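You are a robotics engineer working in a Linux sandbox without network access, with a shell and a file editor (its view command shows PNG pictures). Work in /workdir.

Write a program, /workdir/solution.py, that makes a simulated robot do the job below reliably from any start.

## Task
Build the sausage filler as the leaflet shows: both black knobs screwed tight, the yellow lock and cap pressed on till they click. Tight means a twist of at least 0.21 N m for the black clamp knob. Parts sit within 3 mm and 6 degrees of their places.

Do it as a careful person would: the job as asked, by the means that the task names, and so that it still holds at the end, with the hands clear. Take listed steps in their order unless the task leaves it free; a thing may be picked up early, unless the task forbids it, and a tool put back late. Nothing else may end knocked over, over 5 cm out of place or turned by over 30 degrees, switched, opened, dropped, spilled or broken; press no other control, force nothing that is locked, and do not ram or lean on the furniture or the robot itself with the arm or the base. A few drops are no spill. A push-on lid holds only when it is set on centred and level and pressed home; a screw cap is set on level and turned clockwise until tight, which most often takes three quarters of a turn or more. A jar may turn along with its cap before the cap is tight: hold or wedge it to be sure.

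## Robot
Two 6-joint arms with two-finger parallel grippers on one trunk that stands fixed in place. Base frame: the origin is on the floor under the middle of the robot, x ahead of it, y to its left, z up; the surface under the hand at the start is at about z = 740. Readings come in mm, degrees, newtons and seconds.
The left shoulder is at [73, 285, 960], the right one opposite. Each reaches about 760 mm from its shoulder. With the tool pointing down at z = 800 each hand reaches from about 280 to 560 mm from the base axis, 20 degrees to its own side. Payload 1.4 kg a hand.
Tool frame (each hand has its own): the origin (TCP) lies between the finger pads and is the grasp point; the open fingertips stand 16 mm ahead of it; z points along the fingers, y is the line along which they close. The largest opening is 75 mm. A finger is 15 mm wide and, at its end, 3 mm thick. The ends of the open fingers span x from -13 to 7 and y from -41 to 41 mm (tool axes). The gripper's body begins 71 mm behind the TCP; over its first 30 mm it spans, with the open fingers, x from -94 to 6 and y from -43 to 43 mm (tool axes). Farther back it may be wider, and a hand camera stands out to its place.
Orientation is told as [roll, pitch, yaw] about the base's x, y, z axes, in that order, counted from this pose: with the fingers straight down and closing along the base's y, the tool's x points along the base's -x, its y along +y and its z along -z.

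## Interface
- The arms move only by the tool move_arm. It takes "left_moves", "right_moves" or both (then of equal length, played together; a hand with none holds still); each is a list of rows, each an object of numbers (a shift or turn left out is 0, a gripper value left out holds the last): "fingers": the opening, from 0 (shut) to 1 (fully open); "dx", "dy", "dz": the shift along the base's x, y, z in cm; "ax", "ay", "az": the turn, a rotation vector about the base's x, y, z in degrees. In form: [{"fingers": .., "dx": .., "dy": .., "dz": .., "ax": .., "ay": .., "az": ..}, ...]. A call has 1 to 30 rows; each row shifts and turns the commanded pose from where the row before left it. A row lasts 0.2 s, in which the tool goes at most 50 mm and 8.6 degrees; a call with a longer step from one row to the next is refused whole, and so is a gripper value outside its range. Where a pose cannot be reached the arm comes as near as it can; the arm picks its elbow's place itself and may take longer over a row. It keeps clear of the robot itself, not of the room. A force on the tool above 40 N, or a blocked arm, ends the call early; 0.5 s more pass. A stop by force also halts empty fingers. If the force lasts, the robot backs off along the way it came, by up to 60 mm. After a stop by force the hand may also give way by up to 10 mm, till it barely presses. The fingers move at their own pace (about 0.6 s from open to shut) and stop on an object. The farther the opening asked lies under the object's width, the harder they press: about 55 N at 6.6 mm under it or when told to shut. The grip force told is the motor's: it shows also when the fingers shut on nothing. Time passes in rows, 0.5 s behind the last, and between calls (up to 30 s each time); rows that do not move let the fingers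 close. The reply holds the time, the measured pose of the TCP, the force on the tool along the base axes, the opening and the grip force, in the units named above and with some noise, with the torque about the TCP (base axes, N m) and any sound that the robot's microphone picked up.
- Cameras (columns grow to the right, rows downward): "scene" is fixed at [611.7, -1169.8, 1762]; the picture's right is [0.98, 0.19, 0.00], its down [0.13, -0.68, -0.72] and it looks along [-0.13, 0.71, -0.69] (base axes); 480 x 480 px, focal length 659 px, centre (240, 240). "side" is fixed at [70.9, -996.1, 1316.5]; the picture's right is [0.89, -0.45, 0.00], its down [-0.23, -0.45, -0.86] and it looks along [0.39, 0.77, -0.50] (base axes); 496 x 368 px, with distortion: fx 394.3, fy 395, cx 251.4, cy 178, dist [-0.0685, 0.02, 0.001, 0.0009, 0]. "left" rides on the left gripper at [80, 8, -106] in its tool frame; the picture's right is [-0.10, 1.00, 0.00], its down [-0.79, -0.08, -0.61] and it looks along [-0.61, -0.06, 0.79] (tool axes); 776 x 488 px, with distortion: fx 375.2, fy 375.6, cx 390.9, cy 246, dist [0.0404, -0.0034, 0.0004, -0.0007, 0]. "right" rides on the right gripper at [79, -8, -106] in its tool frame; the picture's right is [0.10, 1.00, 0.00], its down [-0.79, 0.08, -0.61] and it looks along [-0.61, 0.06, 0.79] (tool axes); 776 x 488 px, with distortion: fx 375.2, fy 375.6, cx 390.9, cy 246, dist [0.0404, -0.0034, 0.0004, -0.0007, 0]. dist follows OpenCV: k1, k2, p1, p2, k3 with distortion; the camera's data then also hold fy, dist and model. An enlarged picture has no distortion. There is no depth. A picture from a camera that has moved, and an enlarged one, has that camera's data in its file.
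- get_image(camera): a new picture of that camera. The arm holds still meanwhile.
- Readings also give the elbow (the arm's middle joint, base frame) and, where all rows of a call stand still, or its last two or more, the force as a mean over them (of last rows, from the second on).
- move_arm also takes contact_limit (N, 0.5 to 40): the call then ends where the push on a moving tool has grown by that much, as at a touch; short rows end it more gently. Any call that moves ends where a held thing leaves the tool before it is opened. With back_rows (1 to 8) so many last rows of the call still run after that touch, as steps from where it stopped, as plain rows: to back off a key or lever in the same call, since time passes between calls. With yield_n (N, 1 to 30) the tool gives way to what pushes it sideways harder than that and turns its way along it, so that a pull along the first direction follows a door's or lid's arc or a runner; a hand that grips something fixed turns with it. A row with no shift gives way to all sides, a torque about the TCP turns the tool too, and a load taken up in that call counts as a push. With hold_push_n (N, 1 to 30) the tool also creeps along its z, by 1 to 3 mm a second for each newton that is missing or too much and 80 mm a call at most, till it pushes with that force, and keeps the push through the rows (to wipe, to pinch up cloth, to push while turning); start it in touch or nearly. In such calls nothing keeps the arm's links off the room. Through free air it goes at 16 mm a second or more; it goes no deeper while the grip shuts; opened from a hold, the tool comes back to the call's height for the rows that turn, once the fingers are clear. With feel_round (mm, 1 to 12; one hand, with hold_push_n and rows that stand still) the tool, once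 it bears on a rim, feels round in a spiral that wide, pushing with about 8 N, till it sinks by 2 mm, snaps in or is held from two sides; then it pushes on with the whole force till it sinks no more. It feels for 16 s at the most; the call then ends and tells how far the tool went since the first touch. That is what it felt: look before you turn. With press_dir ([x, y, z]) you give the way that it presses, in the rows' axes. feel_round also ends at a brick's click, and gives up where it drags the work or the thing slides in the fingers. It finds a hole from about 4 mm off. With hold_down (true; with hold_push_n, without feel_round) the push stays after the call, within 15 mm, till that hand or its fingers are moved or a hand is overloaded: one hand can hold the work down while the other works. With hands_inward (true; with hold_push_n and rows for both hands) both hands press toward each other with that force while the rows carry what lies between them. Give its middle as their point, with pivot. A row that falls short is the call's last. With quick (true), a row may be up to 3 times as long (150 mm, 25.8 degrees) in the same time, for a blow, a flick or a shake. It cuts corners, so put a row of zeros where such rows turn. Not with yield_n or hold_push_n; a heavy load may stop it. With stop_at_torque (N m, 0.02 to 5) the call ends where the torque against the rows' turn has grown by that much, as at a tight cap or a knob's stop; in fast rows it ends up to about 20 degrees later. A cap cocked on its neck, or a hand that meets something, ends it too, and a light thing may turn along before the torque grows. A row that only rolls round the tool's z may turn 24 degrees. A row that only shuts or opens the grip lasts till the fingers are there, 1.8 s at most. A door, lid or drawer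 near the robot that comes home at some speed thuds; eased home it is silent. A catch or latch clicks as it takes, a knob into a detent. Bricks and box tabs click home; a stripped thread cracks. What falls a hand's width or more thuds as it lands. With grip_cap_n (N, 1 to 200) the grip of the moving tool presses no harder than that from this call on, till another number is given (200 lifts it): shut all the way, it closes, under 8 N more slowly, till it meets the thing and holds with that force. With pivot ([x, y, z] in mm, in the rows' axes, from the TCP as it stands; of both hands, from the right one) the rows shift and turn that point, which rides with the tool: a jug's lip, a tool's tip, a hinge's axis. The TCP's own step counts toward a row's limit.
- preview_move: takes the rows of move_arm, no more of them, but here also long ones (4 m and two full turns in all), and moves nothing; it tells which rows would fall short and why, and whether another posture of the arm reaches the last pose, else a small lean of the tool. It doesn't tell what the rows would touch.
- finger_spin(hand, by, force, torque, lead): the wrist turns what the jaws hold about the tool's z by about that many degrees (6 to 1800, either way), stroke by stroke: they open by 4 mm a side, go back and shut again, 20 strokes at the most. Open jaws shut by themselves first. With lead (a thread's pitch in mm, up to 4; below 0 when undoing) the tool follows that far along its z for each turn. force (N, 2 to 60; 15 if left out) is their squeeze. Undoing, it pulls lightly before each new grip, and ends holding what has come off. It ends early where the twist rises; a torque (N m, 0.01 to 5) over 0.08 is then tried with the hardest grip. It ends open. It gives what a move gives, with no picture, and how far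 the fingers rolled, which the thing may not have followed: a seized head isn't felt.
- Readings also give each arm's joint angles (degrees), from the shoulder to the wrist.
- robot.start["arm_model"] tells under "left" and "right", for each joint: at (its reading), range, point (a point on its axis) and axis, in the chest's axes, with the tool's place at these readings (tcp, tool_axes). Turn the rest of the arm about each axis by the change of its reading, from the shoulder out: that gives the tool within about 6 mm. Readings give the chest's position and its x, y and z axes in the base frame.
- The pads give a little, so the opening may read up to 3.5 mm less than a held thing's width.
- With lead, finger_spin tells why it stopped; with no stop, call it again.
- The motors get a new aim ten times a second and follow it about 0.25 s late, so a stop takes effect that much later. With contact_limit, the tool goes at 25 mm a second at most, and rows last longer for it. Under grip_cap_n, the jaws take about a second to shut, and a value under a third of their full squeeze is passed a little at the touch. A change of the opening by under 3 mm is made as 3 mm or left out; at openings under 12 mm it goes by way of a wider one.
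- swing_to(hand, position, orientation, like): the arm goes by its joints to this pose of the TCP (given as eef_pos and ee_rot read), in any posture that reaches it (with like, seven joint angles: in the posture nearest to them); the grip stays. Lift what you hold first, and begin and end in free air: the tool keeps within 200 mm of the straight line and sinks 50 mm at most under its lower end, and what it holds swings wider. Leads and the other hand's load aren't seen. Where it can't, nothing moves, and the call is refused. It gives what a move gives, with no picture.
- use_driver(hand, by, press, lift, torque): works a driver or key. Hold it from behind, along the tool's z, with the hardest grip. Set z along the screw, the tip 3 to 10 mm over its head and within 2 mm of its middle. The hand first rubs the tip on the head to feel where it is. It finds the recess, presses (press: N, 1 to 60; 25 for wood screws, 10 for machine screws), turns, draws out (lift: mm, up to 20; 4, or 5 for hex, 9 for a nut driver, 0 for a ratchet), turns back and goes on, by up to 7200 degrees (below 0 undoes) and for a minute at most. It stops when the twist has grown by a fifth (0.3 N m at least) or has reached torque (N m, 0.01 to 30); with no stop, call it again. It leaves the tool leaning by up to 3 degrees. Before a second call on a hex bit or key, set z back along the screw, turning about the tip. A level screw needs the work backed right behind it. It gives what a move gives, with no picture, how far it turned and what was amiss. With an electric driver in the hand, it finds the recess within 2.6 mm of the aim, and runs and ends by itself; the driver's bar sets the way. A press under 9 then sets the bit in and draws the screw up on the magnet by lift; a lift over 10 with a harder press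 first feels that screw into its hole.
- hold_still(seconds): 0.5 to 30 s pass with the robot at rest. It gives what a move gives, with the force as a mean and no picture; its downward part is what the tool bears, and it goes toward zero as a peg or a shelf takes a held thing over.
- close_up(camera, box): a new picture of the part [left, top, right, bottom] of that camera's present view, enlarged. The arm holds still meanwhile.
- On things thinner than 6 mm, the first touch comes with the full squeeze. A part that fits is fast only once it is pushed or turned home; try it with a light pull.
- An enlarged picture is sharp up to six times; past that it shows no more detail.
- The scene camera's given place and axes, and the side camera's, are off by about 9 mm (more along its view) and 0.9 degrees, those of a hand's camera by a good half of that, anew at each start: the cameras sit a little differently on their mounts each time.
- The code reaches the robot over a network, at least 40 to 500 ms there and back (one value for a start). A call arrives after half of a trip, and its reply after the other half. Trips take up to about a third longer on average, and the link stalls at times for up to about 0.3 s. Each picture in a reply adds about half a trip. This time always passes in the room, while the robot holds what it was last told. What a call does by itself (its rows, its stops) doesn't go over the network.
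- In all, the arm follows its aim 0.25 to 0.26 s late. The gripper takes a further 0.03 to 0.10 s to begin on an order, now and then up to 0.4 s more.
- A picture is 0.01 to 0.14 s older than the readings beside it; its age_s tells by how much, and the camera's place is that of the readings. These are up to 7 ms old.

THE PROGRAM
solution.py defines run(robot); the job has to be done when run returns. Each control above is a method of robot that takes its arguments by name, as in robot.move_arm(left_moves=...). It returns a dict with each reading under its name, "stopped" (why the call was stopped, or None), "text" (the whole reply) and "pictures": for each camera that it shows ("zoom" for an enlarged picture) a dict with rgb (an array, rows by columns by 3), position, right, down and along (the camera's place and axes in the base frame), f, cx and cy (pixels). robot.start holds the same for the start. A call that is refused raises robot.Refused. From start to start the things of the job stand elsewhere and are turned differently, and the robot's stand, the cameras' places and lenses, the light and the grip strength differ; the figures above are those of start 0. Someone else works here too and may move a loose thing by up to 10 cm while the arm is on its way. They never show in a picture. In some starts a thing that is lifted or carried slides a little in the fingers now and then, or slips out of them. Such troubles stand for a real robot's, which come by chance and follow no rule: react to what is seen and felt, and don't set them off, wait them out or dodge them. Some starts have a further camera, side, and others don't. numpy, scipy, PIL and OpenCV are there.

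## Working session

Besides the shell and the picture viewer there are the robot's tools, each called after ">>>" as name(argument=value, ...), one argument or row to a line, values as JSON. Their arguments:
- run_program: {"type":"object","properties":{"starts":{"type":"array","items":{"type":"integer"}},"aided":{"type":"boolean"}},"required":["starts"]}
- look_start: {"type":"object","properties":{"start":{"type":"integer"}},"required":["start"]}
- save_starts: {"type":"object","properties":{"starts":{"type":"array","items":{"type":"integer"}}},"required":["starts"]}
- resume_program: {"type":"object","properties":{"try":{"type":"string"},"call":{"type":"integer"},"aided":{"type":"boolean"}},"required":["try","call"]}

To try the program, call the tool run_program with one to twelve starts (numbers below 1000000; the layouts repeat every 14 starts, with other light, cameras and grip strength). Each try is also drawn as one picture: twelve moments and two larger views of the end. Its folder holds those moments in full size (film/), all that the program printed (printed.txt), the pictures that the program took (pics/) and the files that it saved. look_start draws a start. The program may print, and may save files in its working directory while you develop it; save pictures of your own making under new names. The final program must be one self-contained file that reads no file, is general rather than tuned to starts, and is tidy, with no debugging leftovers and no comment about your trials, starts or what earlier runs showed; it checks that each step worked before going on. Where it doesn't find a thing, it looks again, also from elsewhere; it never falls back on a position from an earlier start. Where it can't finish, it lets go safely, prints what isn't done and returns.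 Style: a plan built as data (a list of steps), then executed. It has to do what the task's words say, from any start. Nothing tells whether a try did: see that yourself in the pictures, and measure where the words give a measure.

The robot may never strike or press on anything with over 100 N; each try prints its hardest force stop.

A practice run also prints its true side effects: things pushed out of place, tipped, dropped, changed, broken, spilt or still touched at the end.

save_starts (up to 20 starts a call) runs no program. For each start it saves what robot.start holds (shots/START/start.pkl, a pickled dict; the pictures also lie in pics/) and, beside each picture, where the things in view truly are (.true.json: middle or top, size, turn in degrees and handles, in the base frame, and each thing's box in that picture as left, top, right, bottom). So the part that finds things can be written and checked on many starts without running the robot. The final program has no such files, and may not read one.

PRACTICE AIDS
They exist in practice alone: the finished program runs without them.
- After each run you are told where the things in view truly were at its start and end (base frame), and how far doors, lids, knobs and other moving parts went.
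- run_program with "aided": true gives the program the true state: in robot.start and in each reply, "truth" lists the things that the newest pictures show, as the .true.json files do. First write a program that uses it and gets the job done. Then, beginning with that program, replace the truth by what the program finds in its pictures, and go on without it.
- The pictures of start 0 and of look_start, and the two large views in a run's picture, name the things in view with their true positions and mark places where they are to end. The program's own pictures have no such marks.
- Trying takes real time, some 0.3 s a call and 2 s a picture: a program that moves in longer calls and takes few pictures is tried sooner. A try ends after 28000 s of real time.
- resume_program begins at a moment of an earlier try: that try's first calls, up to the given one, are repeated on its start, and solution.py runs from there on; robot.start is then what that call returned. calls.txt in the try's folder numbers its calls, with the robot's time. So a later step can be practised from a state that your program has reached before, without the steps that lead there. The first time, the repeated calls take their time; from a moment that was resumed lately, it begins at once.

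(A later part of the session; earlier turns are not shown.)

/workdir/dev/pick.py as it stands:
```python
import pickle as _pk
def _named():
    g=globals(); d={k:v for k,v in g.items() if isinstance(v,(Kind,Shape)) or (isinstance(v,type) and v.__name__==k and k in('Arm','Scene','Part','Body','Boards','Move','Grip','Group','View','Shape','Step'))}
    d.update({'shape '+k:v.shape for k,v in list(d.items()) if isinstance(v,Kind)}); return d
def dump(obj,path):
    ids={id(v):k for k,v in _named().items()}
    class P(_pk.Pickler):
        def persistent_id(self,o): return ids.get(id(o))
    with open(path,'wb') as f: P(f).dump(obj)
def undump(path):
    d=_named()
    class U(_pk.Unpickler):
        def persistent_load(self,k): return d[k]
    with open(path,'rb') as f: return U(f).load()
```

```bash
cd /workdir && cat /tmp/mk_new.txt | tail -40; ls runs | tail -12; wc -l src/*.py; md5sum /tmp/solution_B.py solution.py
```

```text
0 FAIL fit part (barrel) cpu 17 sim 308: @(407,-77|-30), !! THE FINGERS MISSED THE BARREL., 2 parks
1 FAIL fit part (barrel) cpu 24 sim 380: @(528,-3|155), @(421,65|171), @(511,59|165), @(429,92|175), @(433,89|171), !! THE FINGERS MISSED THE BARREL., 1 parks
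2 FAIL fit part (barrel) cpu 19 sim 306: !! THE FINGERS MISSED THE BARREL., 2 parks
3 FAIL fit part (barrel) cpu 20 sim 283: @(443,-161|-82), !! THE FINGERS MISSED THE BARREL., 1 parks
4 FAIL fit part (barrel) cpu 25 sim 422: @(476,44|-22), @(423,97|-5), !! THE FINGERS MISSED THE BARREL., 5 parks
5 FAIL place base cpu 10 sim 31: !! THE FINGERS MISSED THE BARREL., 0 parks
6 FAIL fit part (barrel) cpu 20 sim 369: @(403,-66|43), !! THE FINGERS MISSED THE BARREL., 4 parks
7 FAIL fit part (barrel) cpu 22 sim 416: @(480,-118|175), @(435,-178|147), @(438,-164|140), !! THE FINGERS MISSED THE BARREL., 3 parks
8 FAIL fit part (barrel) cpu 19 sim 374: @(377,-54|55), !! THE FINGERS MISSED THE BARREL., 4 parks
9 FAIL place base cpu 10 sim 122: !! THE FINGERS MISSED THE BARREL., 3 parks
10 FAIL fit part (barrel) cpu 19 sim 425: @(378,21|36), !! THE FINGERS MISSED THE BARREL., 5 parks
11 FAIL fit part (barrel) cpu 20 sim 323: @(447,-240|-96), !! THE FINGERS MISSED THE BARREL., 2 parks
12 FAIL place base cpu 10 sim 58: !! THE FINGERS MISSED THE BARREL., 1 parks
13 FAIL fit part (barrel) cpu 17 sim 334: @(426,-57|43), !! THE FINGERS MISSED THE BARREL., 3 parks
051_start92
051_start93
054_start70
054_start72
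054_start75
054_start76
054_start80
054_start89
055_start71
055_start73
055_start78
055_start81
   102 src/a_geometry.py
   173 src/b_shapes.py
   312 src/c_parts.py
   242 src/d_vision.py
   236 src/e_arm.py
    90 src/f_calibration.py
    82 src/i_rig.py
   114 src/j_survey.py
   312 src/k_scene.py
   582 src/l_planning.py
   842 src/m_skills.py
    59 src/n_plan.py
  3146 total
b21c01867dadc8cafc0c67a76bb043da  /tmp/solution_B.py
420d62b32c7aa998e57e4723a332f7eb  solution.py
```

```bash
cd /workdir && cat /tmp/r2.py; cat dev/x9.py; cat dev/cases.py
```

```text
exec(open('/workdir/dev/plain.py').read())
run='/workdir/runs/054_start70'; sw=dict(sweeps_of(run))
_fp=find_parts; OUT=[]
def fp(shots,stances,marks,others,depth):
    t=time.process_time(); r=_fp(shots,stances,marks,others,depth)
    if r: OUT.append('d%d %.0fs '%(depth,time.process_time()-t)+' '.join('%s@%.0f(%.0f,%.0f,%.0f)%.2f'%(p.kind.name[-4:],lean(p.at),*p.middle,m) for m,p in r[:5]))
    return r
find_parts=fp
def one(n):
    arms,S,w,a=undump(run+'/cases/%04d_look_round.pkl'%n); c=min(c for c in sw if c>n); OUT.clear()
    shots=shots_from(arms,sw[c]); S.move_base(spot_base(shots)); S.take_in(shots); S.map_boards(arms); dump((arms,S),'/tmp/prop_%d.pkl'%n); res=['%d '%n+' | '.join(OUT)]
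    for a in arms: a.opening=0
    for p in S.loose:
        if p.kind.slants and lean(p.at)>1:
            T=list(itertools.islice(takers(arms,p,S.obstacles()),40)); res.append('   %s lean %.0f up %s low %.1f takers %d %s'%(p.kind.name,lean(p.at),p.at[2,:3]*10,p.skin[:,2].min()-TABLE,len(T),[(a.name,round(c,1),g.rough) for a,g,c in T[:3]]))
    return '\n'.join(res)
for r in pmap(one,[643,720,786,930,1195,1520]): print(r)
ATTEMPTS = 4
TARGET = [None]
def drop_part(self, step):
    move = self.fetch(step); arm = move.arm; part = arm.held
    if TARGET[0] is not None:
        offsets, top = TARGET[0]; TARGET[0] = None
        for xy in offsets(part, arm):
            at = part.at.copy(); at[:2, 3] = xy; at = shift(z=top + 3 - carry(at, part.shape.skin)[:, 2].min()) @ at
            tool = at @ inverse(arm.grip); q = arm.solve(np.array([tool, shift(z=40) @ tool]))
            if np.isfinite(strain(arm, q)).all() and clearance(arm, q, freed(move.grip), self.scene.obstacles(part), carry(arm.grip, part.shape.skin)).min() > -1:
                self.travel(arm, q[1]); self.glide(arm, tool, 6); self.settle(arm, tool, np.zeros(3), 2.2, 3); self.let_go(arm, move.grip, 60)
                raise Setback('the %s was propped' % part.kind.name)
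        _print('no place to prop')
    _print('held', part.kind.name, 'from lean %.0f' % lean(move.source), 'rough' * move.grip.rough)
    self.lay_down(replace(move, goal=move.source), move.grip.approach) if lean(move.source @ inverse(part.kind.lying)) < 3 else home(self, move)
def home(b, move):
    part = move.arm.held; at = levelled(move.source); at[:3, 3] = HOMES[part.kind][:3, 3]
    b.lay_down(replace(move, goal=at), move.grip.tool)
Builder.drop_part = drop_part
HOMES = {}
_look_round = Builder.look_round
def look_round(self):
    _look_round(self); kind = LAST.get('kind')
    if kind:
        T = [(t.get('tilt'), np.round(t['centre']).astype(int).tolist()) for t in SPY[0].truth or [] if t['name'] == NAMES[kind.name]]
        _print(' seen', [(round(lean(p.at)), p.middle.round().astype(int).tolist()) for p in self.scene.lying(kind)], 'true', T)
Builder.look_round = look_round
def trial(b, kind, target=None):
    LAST['kind'] = kind; TARGET[0] = target; step = last_fitting(kind); n = SPY[0].n
    PLAN.insert(PLAN.index(step), replace(step, action='drop_part')); mine = PLAN[PLAN.index(step) - 1]
    ok = b.do(mine); PLAN.remove(mine); TARGET[0] = None
    _print('=>', kind.name, 'OK' if ok else 'LOST', SPY[0].n - n)
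    if not ok: b.give_up()
    checkpoint(b, 3)
def forced(b, part, stance, grips):
    """moves a part with one of these grips only"""
    S, kind = b.scene, part.kind; old = kind.grips
    for _ in range(4):
        kind.grips = grips
        try:
            obst = S.obstacles(); places = parking_places(S, part, S.bench(), stance)
            move = next(filter(None, (plan_move(b.arms, part, laid.at, HOVER, obst, S.obstacles(part), True) for laid in easiest_places(b.arms, part, obst, places))), None)
        finally: kind.grips = old
        if not move: return _print('no forced move', kind.name)
        if b.take(part, move):
            b.lay_down(move, move.grip.tool); _print('forced', kind.name, 'skew %.0f' % (0 if move.grip.skew is None else norm(between(np.eye(4), move.grip.skew)[3:])), 'lean %.0f' % lean(part.at)); return True
def guarded(b, f, *a):
    try: return f(*a)
    except b.troubles as e:
        print('Setback: %s' % e); b.give_up(); b.look_round()
def experiment(b, first):
    if not steps(b, first, 3): return
    S = b.scene; rng = np.random.default_rng(int(abs(S.base.at[0, 3]) * 1000))
    for p in S.parts: HOMES[p.kind] = p.at
    def by_bridge(part, arm):
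        R = S.rests[BRIDGE].at; side = np.sign((arm.shoulder - R[:3, 3]) @ R[:3, 1])
        return [carry(R, (rng.normal(0, 6), side * rng.uniform(34, 44), 0))[:2] for _ in range(9)]
    def by_ring(part, arm):
        return [S.rests[RING].at[:2, 3] + rng.uniform(35, 58) * turn('z', rng.uniform(0, 360))[:2, 0] for _ in range(30)]
    def by_wheel(part, arm):
        spots = GROUND[np.abs(S.boards.away - 16) < 4]
        return [s[:2] for s in rng.permutation(spots)[:300]]
    trial(b, BRIDGE, (by_bridge, TABLE + 16)); trial(b, RING, (by_ring, TABLE + 14)); trial(b, WHEEL, (by_wheel, TABLE + 18))
    LAST['kind'] = NOZZLE
    skewed = lambda g: 0 if g.skew is None else norm(between(np.eye(4), g.skew)[3:])
    guarded(b, forced, b, S.lying(NOZZLE)[0], NOZZLE.lying, [g for g in NOZZLE.grips if skewed(g) > 30])
    LAST['kind'] = PISTON; fallen = PISTON.tipped(PISTON.falls[0])
    for _ in range(2):
        if S.lying(PISTON) and not S.lying(PISTON)[0].toppled:
            if not guarded(b, forced, b, S.lying(PISTON)[0], fallen, PISTON.grips): guarded(b, b.park, S.lying(PISTON)[0])
    for test in (lambda g: g.skew is None, lambda g: skewed(g) > 20):
        if S.lying(PISTON) and S.lying(PISTON)[0].toppled:
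            guarded(b, forced, b, S.lying(PISTON)[0], fallen, [g for g in PISTON.grips if g.width == 15 and test(g)])
    trial(b, PISTON)
    b.rest()
# cases.py name [glob of runs] [-v] [kind] : re-runs recorded perception cases with the current src
exec(open('/workdir/dev/off.py').read()); exec(open('/workdir/dev/pick.py').read())
np.set_printoptions(precision=1, suppress=True, linewidth=200)
_stems = {}
def stems_of(run):
    if run not in _stems:
        calls = [int(l.split()[0]) for l in open(run + '/calls.txt') if l.split()[-1] in ('get_image', 'close_up')]
        files = sorted((f[:-4] for f in glob.glob(run + '/pics/*.png') if '/000_' not in f), key=lambda f: int(f.split('/')[-1].split('_')[0]))
        _stems[run] = dict(zip(calls[-len(files):], files))
    return _stems[run]
class FakeRig(Rig):
    def __init__(s, arms, stems): s.arms, s.pics, s.used = arms, [loadpic(f) for f in stems], set()
    def picture(s, arm, points=None):
        eye = (chain(arm.side, arm.reading)[0] @ arm.told_mount)[:3, 3]
        own = [k for k, p in enumerate(s.pics) if norm(np.array(p['position']) - eye) < 8]
        k = next((k for k in own if k not in s.used), own[-1]); s.used.add(k)
        arm.locate(camera_pose(s.pics[k]) @ inverse(arm.told_mount)); return s.pics[k]
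LAST = {}
_fit = fit
def fit(views, bodies, others=(), reaches=(3, 1.5, 0.7)):
    r = _fit(views, bodies, others, reaches); LAST['fit'] = (views, bodies, others, r); LAST['n'] = LAST.get('n', 0) + 1; return r
_refit = refit
def refit(views, body, others, *a, **k):
    r = _refit(views, body, others, *a, **k); LAST['fit'] = (views, [body], others, [r]); LAST.setdefault('refits', []).append(r); return r
def load_case(f):
    run, n = f.split('/cases/')[0], int(f.split('/')[-1][:4])
    arms, S, watcher, args = undump(f); T = pickle.load(open(f[:-4] + '.true', 'rb'))
    b = Builder.__new__(Builder); b.arms, b.scene, b.watcher = arms, S, watcher
    for p in S.parts: p.shape = p.kind.shape
    b.rig = FakeRig(arms, [s for c, s in stems_of(run).items() if n < c <= T['last']])
    LAST.clear(); return b, args, T
def case_files(name, runs='04*'): return sorted(f for f in glob.glob('/workdir/runs/%s/cases/*_%s.pkl' % (runs, name)) if os.path.exists(f[:-4] + '.true') and f.split('/')[-1][5:-4] == name)
def tag(f): return f.split('/')[-3].replace('_start', '/') + ':' + f.split('/')[-1][:4]
def show(out='/tmp/m.png', scale=.85):
    views, bodies, others, r = LAST['fit']; sheet([cv2.resize(overlay(v, bodies, others, gain=1.2), (776, 488)) for v in views], 2, out, scale)
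def pmap(f, items):
    import multiprocessing as mp
    with mp.get_context('fork').Pool(2) as p: return p.map(f, items, 1)
def one_compare(f):
    b, args, T = load_case(f); part = args[1]; t0 = time.process_time(); _b = borne_out; S = []; globals()['borne_out'] = lambda *s: (S.append(s), _b(*s))[1]; ok = b.compare(*args); globals()['borne_out'] = _b; r = (S[part is args[0].held:] + LAST['fit'][3])[:2]
    e = carry(inverse(b.scene.base.at), part.middle) - carry(inverse(T['base']), T['abs']) if T['abs'] is not None and T['base'] is not None else np.full(3, np.nan)
    if part.kind is KNOB: e = e - (0, 0, 2)
    return dict(f=f, kind=part.kind.name, held=part is args[0].held, ok=ok, e=e, sup=r, base=between(T['base'], b.scene.base.at)[[0, 1, 2, 5]] if T['base'] is not None else None, cpu=time.process_time() - t0, tilt=(round(lean(part.at), 1), T['tilt']))
def one_sight(f):
    b, args, T = load_case(f); arm, part = args[:2]; e0 = part.middle - T['abs'] if T['abs'] is not None else np.zeros(3)
    t0 = time.process_time(); ok = b.sight(arm, part, args[-1])
    return dict(f=f, kind=part.kind.name, reach=args[-1], ok=ok, e0=e0, e=part.middle - T['abs'] if T['abs'] is not None else np.zeros(3), sup=LAST['refits'], tilt=180 - lean(arm.tool), yaw=(round(bearing(part.at[:, 0])), T['yaw']), cpu=time.process_time() - t0)
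def one_held(f):
    b, args, T = load_case(f); arm = args[0]; part = arm.held; e0 = part.middle - T['abs'] if T['abs'] is not None else np.zeros(3); g0 = arm.grip
    ok = b.sight_held(*args[:2])
    return dict(f=f, kind=part.kind.name, ok=ok, e0=e0, e=part.middle - T['abs'] if T['abs'] is not None else np.zeros(3), sup=LAST['refits'], move=between(g0, arm.grip))
def sups(r): return ' '.join('%.2f/%d' % x for x in r)
```

```bash
cd /workdir && cat src/m_skills.py | sed -n 1,420p
```

```text
# ---------------------------------------------------------------- looking closely

def refit(views, body, others, reach, guesses=(), level=False):
    """Corrects a body's pose, or one of some further guesses at it, that may be off by the reach.

    Gives the support of its edges, and their number.
    """
    view, tries = views[-1], []
    for guess in (body.at, *guesses):
        start = Body(body.shape, guess)
        ray = unit(start.middle - view.eye)
        for step in [np.zeros(3), *slide(view, start, others, reach)[:3]]:
            step = step - level * ray * step[2] * ray[2] / max(ray[2] ** 2, 0.3)
            trial = Body(body.shape, shift(*step) @ guess, body.slack)
            support, count = fit(views, [trial], others, (3, 1.5, 0.7, 0.5))[0]
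            tries.append((support * count / (count + 12) - 0.006 * norm(trial.middle - body.middle), support, count, trial.at))
    _, support, count, body.at = max(tries, key=lambda item: item[0])
    return support, count


def refit_work(view, work, others, reach, least=0.55):
    """Corrects the pose of the work if a view gives it at least that much support; a poor fit is tried farther off."""
    moved, ray = copy.copy(work), unit(work.middle - view.eye)
    support, count = refit([view], moved, others, reach)
    if support < 0.68 and count > 100:
        guesses = [shift(*away * ray) @ at for at in (work.at, moved.at) for away in (-10, 10)]
        support, count = refit([view], moved, others, 22, [work.at, *guesses])
    if support > least and count > 100:
        work.at = moved.at
    return work.at is moved.at


def reconciled(part, seen, own, other):
    """Shifts of the work, each with a pose of the part, that may square two cameras' views of it.

    The other camera has seen it elsewhere. Each is least sure along its own line of sight.
    """
    step = seen.middle - part.middle
    at = shift(*-step) @ seen.at if norm(between(part.at, seen.at)[3:5]) > 2.5 else part.at
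    across, aside = (way - other * (way @ other) for way in (step, own))
    found = [0 * step]
    for gap in (own * (across @ aside) / (aside @ aside + 0.05), step, across, across - 3.5 * other, across + 3.5 * other):
        if all(norm(gap - old) > 1.5 for old in found):
            found.append(gap)
    return [(-gap, at) for gap in found] + [(0 * step, shift(*step) @ at)] * (norm(step) > 1.5)


def seen_from_afar(views, arm, part, former, others):
    """Where the other hand's views may show a part by the work.

    If it does not fit well nearby, it is also sought farther off, as it stood before the last look, slid and leaning.
    """
    swings = arm.tool @ PIVOTS @ inverse(arm.tool) if part is arm.held and part.shape.reach > 40 else PIVOTS[:0]
    near, far = (Body(part.shape, part.at, (2, 2, 2, 1, 1, 1)) for _ in range(2))
    if refit(views, near, others, 9, swings @ part.at)[0] > 0.7:
        return [near]
    slid = [at @ shift(x) for x in (-16, 16) for at in swings @ part.at if part.kind is BRIDGE]
    refit(views, far, others, 26, [former, *swings @ former, *swings @ part.at, *slid, *part.at @ slanting(6)])
    return [near, far][:1 + (norm(between(near.at, far.at)[:5]) > 2)]


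def other_stances(view, part, others, reach):
    """Fits of a part to a view as if it lay slanting or tipped otherwise: the support of its edges, their number, its pose."""
    if part.kind.slants:
        body = Body(part.shape, part.at, (5, 5, 5, 6, 6, 8))
        yield *refit([view], body, others, reach, part.at @ slanting(7)[::2]), body.at
    mask = hue_mask(view, part.kind.hue).astype(np.uint8)
    for angle in (0, *part.kind.falls) if part.kind.small and part.kind.falls else ():
        stances = on_side(part.kind, angle)
        found = max(angle, lean(part.at)) > 4 and scan(view, part.shape, mask, stances, part.middle[:2], reach + 12, 1)
        if found:
            body = Body(part.shape, found[0][1], (3, 3, 1.5, *[5 if angle % 90 else 0.06] * 2, 8))
            yield *refit([view], body, others, 3, [at for _, at in found[1:4]], True), body.at


def tell_ends(view, part, others):
    """Turns a lying part end for end if the view shows that it lies that way."""
    shape, ray = part.kind.ends, part.middle - view.eye
    same, swapped = (Body(shape, part.at @ flip, (3, 3, 3, 0.06, 0.06, 4))
                     for flip in (np.eye(4), shift(z=sum(shape.walls[0][2:4])) @ turn("x", 180)))
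    scores = [(support - 0.7) * count for body in (same, swapped)
              for support, count in fit([view], [body], others, (2.5, 1.2, 0.6, 0.5))]
    if scores[1] > scores[0]:
        part.stance = part.at = shift(*ray * (part.skin[:, 2].min() - swapped.skin[:, 2].min()) / ray[2]) @ swapped.at


def evidence(support, count, *_):
    return (support - 0.5) * count


def borne_out(support, count):
    """Whether so much support of so many edges is more than chance would give."""
    return support > 0.33 + 12 / (count + 18)


def nearest_turn(kind, at, wanted):
    """Of the poses that look like this one, the one that is turned most like the wanted one."""
    if kind.symmetry is ROUND:
        return at @ turn("z", bearing((inverse(at) @ wanted)[:, 0]))
    return min(at @ kind.symmetry, key=lambda other: norm(between(other, wanted)[3:]))


def grips_well(arm, grip):
    return arm.opening > 1.5 and abs(arm.opening - grip.width + 1.5) < 4


def headway(part, grip):
    """How far a hand has to rise from a part to be clear of it."""
    return max(30, part.skin[:, 2].max() + 15 - (part.at @ grip.tool)[2, 3])


def sits_well(offset, step):
    """Whether a part that far from its seat lies on it, or only as far over it as a later push or turn will take it."""
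    upright = norm(offset[3:5]) < (3 if step.drop else 5.5) and abs(offset[5]) * (step.kind is WHEEL) < 4.5
    return upright and norm(offset[:2]) < 5 and -3 < offset[2] < step.stop + 3


def box(body, margin):
    return carry(body.at, around(body.shape.middle, (body.shape.high - body.shape.low) / 2 + margin))


# ---------------------------------------------------------------- the work

ATTEMPTS = 8
# How a part may swing about the pads that hold it.
PIVOTS = np.array([shift(z=10) @ turn("y", swing) @ shift(z=-10) for swing in (-10, -5, 5, 10)])
# The flange's way into its slot: x, y and height from the slot's mouth, its roll, and the force on it.
SIDLE = ((6, -2.8, 6, 8, None), (6, -2.8, -3, 8, (0, 0, -0.5)), (6, 1, -3, 8, (0, 2, -1)), (-5, 1, -5, 8, (-4, 1.5, -1)),
         (-3, 0.5, -11, 5, (-2.5, 0.5, -1.5)), (0, 0, -16, 0, (0, 0, -0.5)))


class Builder:
    """Does the steps of the plan."""

    def __init__(self, robot):
        self.rig, self.scene, self.watcher, self.move = Rig(robot), None, None, None
        self.arms, self.troubled = self.rig.arms, False
        self.troubles = Setback, robot.Refused, ValueError, cv2.error

    def do(self, step):
        """Does a step; after a setback it backs out, looks round and tries again. Tells whether it is done."""
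        for attempt in range(ATTEMPTS):
            try:
                self.troubled = attempt > 0
                if self.troubled:
                    self.back_out()
                    self.look_round()
                getattr(self, step.action)(step)
                return True
            except self.troubles as setback:
                print(f"Setback: {setback}.")
        return False

    def back_out(self):
        """Lifts both hands clear, puts back what they hold and brings them to rest."""
        for arm in self.arms:
            move = self.move if arm.held else None
            if move and not grips_well(arm, move.grip):
                arm.held = None
            self.rig.follow({arm: np.array([arm.joints] * 2)}, free=False)
            if not arm.held and arm.opening > 4:
                self.rig.fingers(arm, freed(move.grip) if move else arm.opening + 8)
            self.rise(arm, 130 if arm.held else np.clip(TABLE + 290 - arm.tool[2, 3], 0, 60))
        if any(arm.held for arm in self.arms):
            self.move.grip.cost += 1
            self.lay_down(replace(self.move, goal=self.move.source), self.move.grip.approach)
        self.rest()

    def rest(self, step=None):
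        """Brings both hands up and away from the work."""
        arm = self.rig.other(self.watcher or self.arms[0])
        if self.scene:
            self.travel(arm, rest_posture(arm))

    def give_up(self):
        """Puts down what the hands hold and brings them clear, as far as that can be done."""
        for _ in range(3):
            with contextlib.suppress(*self.troubles):
                return self.back_out()

    # ---- getting about

    def drive(self, arm, goal):
        """Brings an arm to these joint angles round all that is in its way. Tells whether there is such a way."""
        for margin, pace in ((16, 26 if arm.held else 34), (4, 14)):
            way = route(arm, goal, [*self.scene.obstacles(arm.held), Limb(self.rig.other(arm))], margin)
            if way and not self.rig.follow({arm: joined(*way)}, pace):
                raise Setback(f"the {arm.name} hand was stopped on its way")
            if way:
                self.rig.regain(arm)
                return True
        return False

    def retire(self, arm):
        return np.abs(arm.joints - rest_posture(arm)).max() < 5 or self.drive(arm, rest_posture(arm))

    def travel(self, arm, goal):
        """Brings an arm to these joint angles, the other one out of its way first."""
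        other, self.watcher = self.rig.other(arm), None
        if not self.retire(other) and not (self.retire(arm) and self.retire(other)):
            raise Setback(f"there is no free way for the {other.name} hand")
        if np.abs(arm.joints - goal).max() > 0.5 and not self.drive(arm, goal):
            if not (self.retire(arm) and self.drive(arm, goal)):
                raise Setback(f"there is no free way for the {arm.name} hand")

    def spread(self, arm, gap):
        """Sets the gap of the empty fingers, after drawing back if they lack the room."""
        if abs(gap - arm.opening) > 3:
            if min(clearance(arm, arm.joints, opening, self.scene.obstacles())[0]
                   for opening in np.linspace(arm.opening, gap, 8)) < 8:
                self.travel(arm, rest_posture(arm))
            self.rig.fingers(arm, gap)

    def glide(self, arm, tool, pace=10.0, **options):
        """Moves the tool along a straight line. Tells whether the move ran to its end."""
        return self.rig.follow({arm: arm.reach(straight(arm.tool, tool))}, pace, **options)

    def rise(self, arm, height, pace=10.0):
        """Moves the tool straight up, or down, as far as the arm allows."""
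        path = arm.solve(np.array([shift(z=z) @ arm.tool for z in np.linspace(0, height, int(abs(height) / 5) + 2)]))
        path = path[np.minimum.accumulate(headroom(path)) > min(headroom(path[0]) - 0.5, 1)]
        return len(path) < 2 or self.rig.follow({arm: path}, pace, free=False)

    def settle(self, arm, tool, point, tolerance, tries=6, free=True):
        """Corrects the joints' stick and slip till a point of the tool would meet its goal by the shoulder's lift alone.

        The wrist, whose steps are the finest, stands in for the other joints where it can.
        """
        for _ in range(tries):
            rates, wanted = arm.rates(arm.joints, point), arm.reach(tool) - arm.joints
            for idle in ([0, 2, 5], [0, 2], [0], [2], []):
                moves = wanted.copy()
                moves[idle] = 0
                moves[[1, 3, 4]] += np.linalg.solve(rates[[1, 3, 4]].T, (wanted - moves) @ rates)
                twist = between(arm.tools(arm.joints + moves), tool)[3:]
                if norm(twist[:2]) < 1.2 and abs(twist[2]) < 0.8:
                    break
            moves[1] *= abs(moves[1] * rates[1, 2]) > 1.8
            if not moves[[0, 1, 2, 5]].any() and norm(moves @ rates) < tolerance:
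                return
            if not self.rig.follow({arm: arm.joints + [0 * moves, moves]}, 5, free=free) or norm(arm.force) > 25:
                raise Setback(f"the {arm.name} hand meets something")

    def dipped(self, arm, joints, point, depth):
        """The joints after the shoulder alone has lowered a point of the tool by that much."""
        return joints - (0, depth / arm.rates(joints, point)[1, 2], 0, 0, 0, 0)

    # ---- seeing

    def survey(self, step):
        """Learns the arms' errors and finds all things."""
        for arm in self.arms:
            if arm.opening < WIDEST - 3:
                self.rig.fingers(arm, WIDEST)
        measure_cameras(self.rig)
        shots = sweep(self.rig)
        scene = Scene(calibrate_on_base(self.rig, spot_base(shots)[:2, 3]))
        scene.take_in(shots)
        scene.map_boards(self.arms)
        self.scene = scene
        for _ in range(2):
            if any(map(scene.lacks, KINDS)):
                self.look_round()

    def look_round(self):
        """Finds the base and the loose parts anew."""
        scene = self.scene
        if scene:
            for arm in self.arms:
                self.spread(arm, 0)
            top = max(body.skin[:, 2].max() for body in (scene.base, *scene.parts))
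            shots = sweep(self.rig, next(SWEEP_OFFSETS), top + 47)
            scene.move_base(spot_base(shots, scene.work() if scene.built else None))
            scene.take_in(shots)
            scene.map_boards(self.arms)

    def overlook(self, arm):
        """Finds the base anew from above, near where it is taken to be."""
        middle = carry(self.scene.base.at, (0, 0, 50))
        choices = vantages(arm, middle, (280, 450), (-15, 35))
        choices = choices[arm.tools(choices)[:, 2, 3] > 1000]
        for goal in choices[np.argsort(strain(arm, choices))[:30:10]]:
            self.travel(arm, goal)
            view = self.rig.look(arm)
            support, camera = sight_base(view, middle[:2], self.scene.work())
            if support > 0.7:
                return self.scene.move_base(levelled(view.camera.at @ inverse(camera)))
        raise Setback("the base is not where it was")

    def sight(self, arm, part, reach):
        """Corrects a lying part's pose by a close view. Tells whether it is there."""
        view = self.rig.look(arm, box(part, reach))
        ray = unit(part.middle - view.eye)
        unsure = reach > 10 and ray[2] > -0.6 and part.kind is not PISTON
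        guesses = [shift(*away * ray[:2]) @ part.at for away in (-14, -7, 7, 14) if unsure]
        if part.kind is LOCK and reach > 10:
            guesses += [at @ shift(z=20) @ turn("y", 180) for at in (part.at, *guesses)]
        seen, others = Body(part.shape, part.at, (4, 4, 2, 0.06, 0.06, 8)), self.scene.bodies(part)
        support, count = refit([view], seen, others, reach, guesses, True)
        if (support < 0.7 or lean(part.at) > 3) if part.kind.slants else (support < 0.6 or reach > 10):
            other = max(other_stances(view, part, others, reach), key=lambda fitted: evidence(*fitted), default=(0, 0))
            steady = np.abs(np.subtract((0, *part.kind.falls), lean(part.at))).min() < 5
            if other[0] > max(0.6, support - 0.1) and evidence(*other) > steady * (1.15 * evidence(support, count) + 2):
                support, count = other[:2]
                part.stance = seen.at = nearest_turn(part.kind, other[2], part.at)
        found = borne_out(support, count)
        if found:
            part.at = seen.at
        if found and part.kind.ends and reach > 10:
            tell_ends(view, part, others)
        if found and part.kind is PISTON and not part.toppled:
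            self.sight_square(arm, part)
        return found

    def make_sure(self, arm, part):
        """Makes sure that a part lies about where it is taken to be; a small one that does not will be sought afresh."""
        if not self.sight(arm, part, 16):
            if part.kind.small:
                self.scene.parts.remove(part)
            raise Setback(f"the {part.kind.name} is not where it was")

    def sight_square(self, arm, piston, trust=0.0):
        """Corrects the piston's turn by a close look at its spindle's square end; each degree of change costs the trust."""
        view = self.rig.look(arm, carry(piston.at, around((0, 0, 165), (12, 12, 18))))
        tries = []
        for spin in range(-45, 45, 15):
            end = Body(SPINDLE_END, piston.at @ turn("z", spin), (8, 8, 3, 0.1, 0.1, 8))
            support, count = refit([view], end, arm.hand(), 5)
            change = bearing((inverse(piston.at) @ end.at)[:, 0])
            if support > 0.55 and count > 60:
                tries.append((support - trust * abs(change), change))
        piston.at = piston.at @ turn("z", max(tries, default=(0, 0))[1])

    def sight_held(self, arm, reach, view=None):
        """Corrects the held part's pose in the fingers. Tells whether it was made out."""
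        view, back = copy.copy(view or self.rig.look(arm, box(arm.held, reach))), inverse(arm.tool)
        view.camera = Body(None, arm.mount)
        others = [Body(body.shape, back @ body.at) for body in (*arm.hand(), *self.scene.bodies(arm.held))]
        seen = Body(arm.held.shape, arm.grip, (1.5, 0.5, 1.5, 1, 3, 1))
        found = borne_out(*refit([view], seen, others, reach, PIVOTS @ arm.grip))
        if found:
            arm.hold(arm.held, arm.tool @ seen.at)
        return found

    def sight_work(self, arm):
        """Corrects the pose of the base and all that is built on it."""
        work = self.scene.work()
        if not refit_work(self.rig.look(arm), work, [*arm.hand(), *self.scene.loose], 10):
            raise Setback("the base is not where it was")
        self.scene.move_base(work.at)

    def watch(self, arm, spot, sink):
        """Brings the other hand's camera to where it sees this hand's work, if there is such a place."""
        watcher = self.rig.other(arm)
        self.spread(watcher, 0)
        for post in watch_posts(watcher, arm, self.scene, carry(self.scene.base.at, spot), sink)[:4]:
            with contextlib.suppress(Setback):
                if self.drive(watcher, post):
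                    self.watcher = watcher
                    return

    def compare(self, arm, part, spot, host=None, lenient=False):
        """Looks at the work and at a part by it, most closely round a spot, and corrects both poses.

        A host is a built-in part whose seat is corrected too. Tells whether all was made out.
        """
        scene, rig = self.scene, self.rig
        close = around(carry(scene.base.at, spot), np.array([1, 1, 0.5]) * min(part.shape.reach + 8, 50))
        views, former = [rig.look(arm), rig.look(arm, close)], part.at
        if part is arm.held:
            self.sight_held(arm, 4, views[part.shape.reach < 50])
        work, seen = scene.work(part), Body(part.shape, part.at, (1, 1, 1, 1, 1, 1) if part is arm.held else (3, 3, 3, 3, 3, 4))
        others = [*arm.hand(), *(body for body in scene.loose if body is not part)]
        refit_work(views[0], work, [seen, *others], 10)
        camera, starts = Body(None, np.eye(4)), [(np.zeros(3), seen.at)]
        if self.watcher:
            far = [rig.look(self.watcher, np.vstack([box(scene.base, 0), box(part, 0)])), rig.look(self.watcher, close)]
            moved = Body(work.shape, work.at, (5, 5, 5, 0.4, 0.4, 0.7))
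            refit_work(far[0], moved, [seen, *others], 16, 0)
            camera = far[0].camera = far[1].camera = Body(None, work.at @ inverse(moved.at) @ far[0].camera.at)
            views, starts = views + far, []
            rays = [unit(close.mean(0) - view.eye) for view in views[::2]]
            for moved in seen_from_afar(far, arm, part, former, [work, *others]):
                starts += reconciled(seen, moved, *rays)
                if part is arm.held and norm(moved.middle - seen.middle) > 9:
                    slipped = Body(part.shape, moved.at, (3, 3, 3, 3, 3, 3))
                    refit(views[:1], slipped, [work, *others], 12, [shift(*away * rays[1]) @ moved.at for away in (-6, 6)])
                    starts += reconciled(slipped, moved, *rays)
            camera.slack = 5, 5, 5, 0.4, 0.4, 0.4
        poses, tries = (work.at, camera.at), []
        for step, seen.at in starts:
            work.at, camera.at = shift(*step) @ poses
            supports = fit(views, [work, seen], others, (2.5, 1.2, 0.6))
            tries.append((sum(support * count / (count + 30) for support, count in supports), supports, work.at, seen.at, camera.at))
        _, supports, work.at, seen.at, camera.at = max(tries, key=lambda item: item[0])
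        least = 0.42 - 0.04 * lenient if part.kind is PISTON else 0.56 if part is arm.held else 0.42 + 0.08 * part.kind.small
        if supports[0][0] < 0.58 - 0.06 * lenient or supports[1][0] < least or not all(borne_out(*some) for some in supports):
            return False
        if part is not arm.held and part.kind.small and part.kind.falls and all(
                coloured(view, hue_mask(view, part.kind.hue), part.kind, seen.at, [work, *others]) < 0.3 for view in views):
            return False
        if host:
            upright = work.at @ nudged(host.place, between(host.place, host.seat) * (0, 0, 0, 0, 0, 1))
            work.shape, moved = scene.work(host).shape, Body(host.shape, upright, (0.4, 0.4, 0.3, 0.2, 0.2, 1))
            if borne_out(*fit(views, [work, seen, moved], others, (2, 1, 0.5))[2]):
                host.seat = inverse(work.at) @ moved.at
        scene.move_base(work.at)
        if part is arm.held:
            arm.hold(part, seen.at)
        else:
            part.at = nearest_turn(part.kind, seen.at, part.at)
        return True

    # ---- taking and setting down

    def take(self, part, move):
        """Picks a part up. Tells whether it lay as the move expects; if not, the move has to be planned anew."""
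        arm, grip = move.arm, move.grip
```

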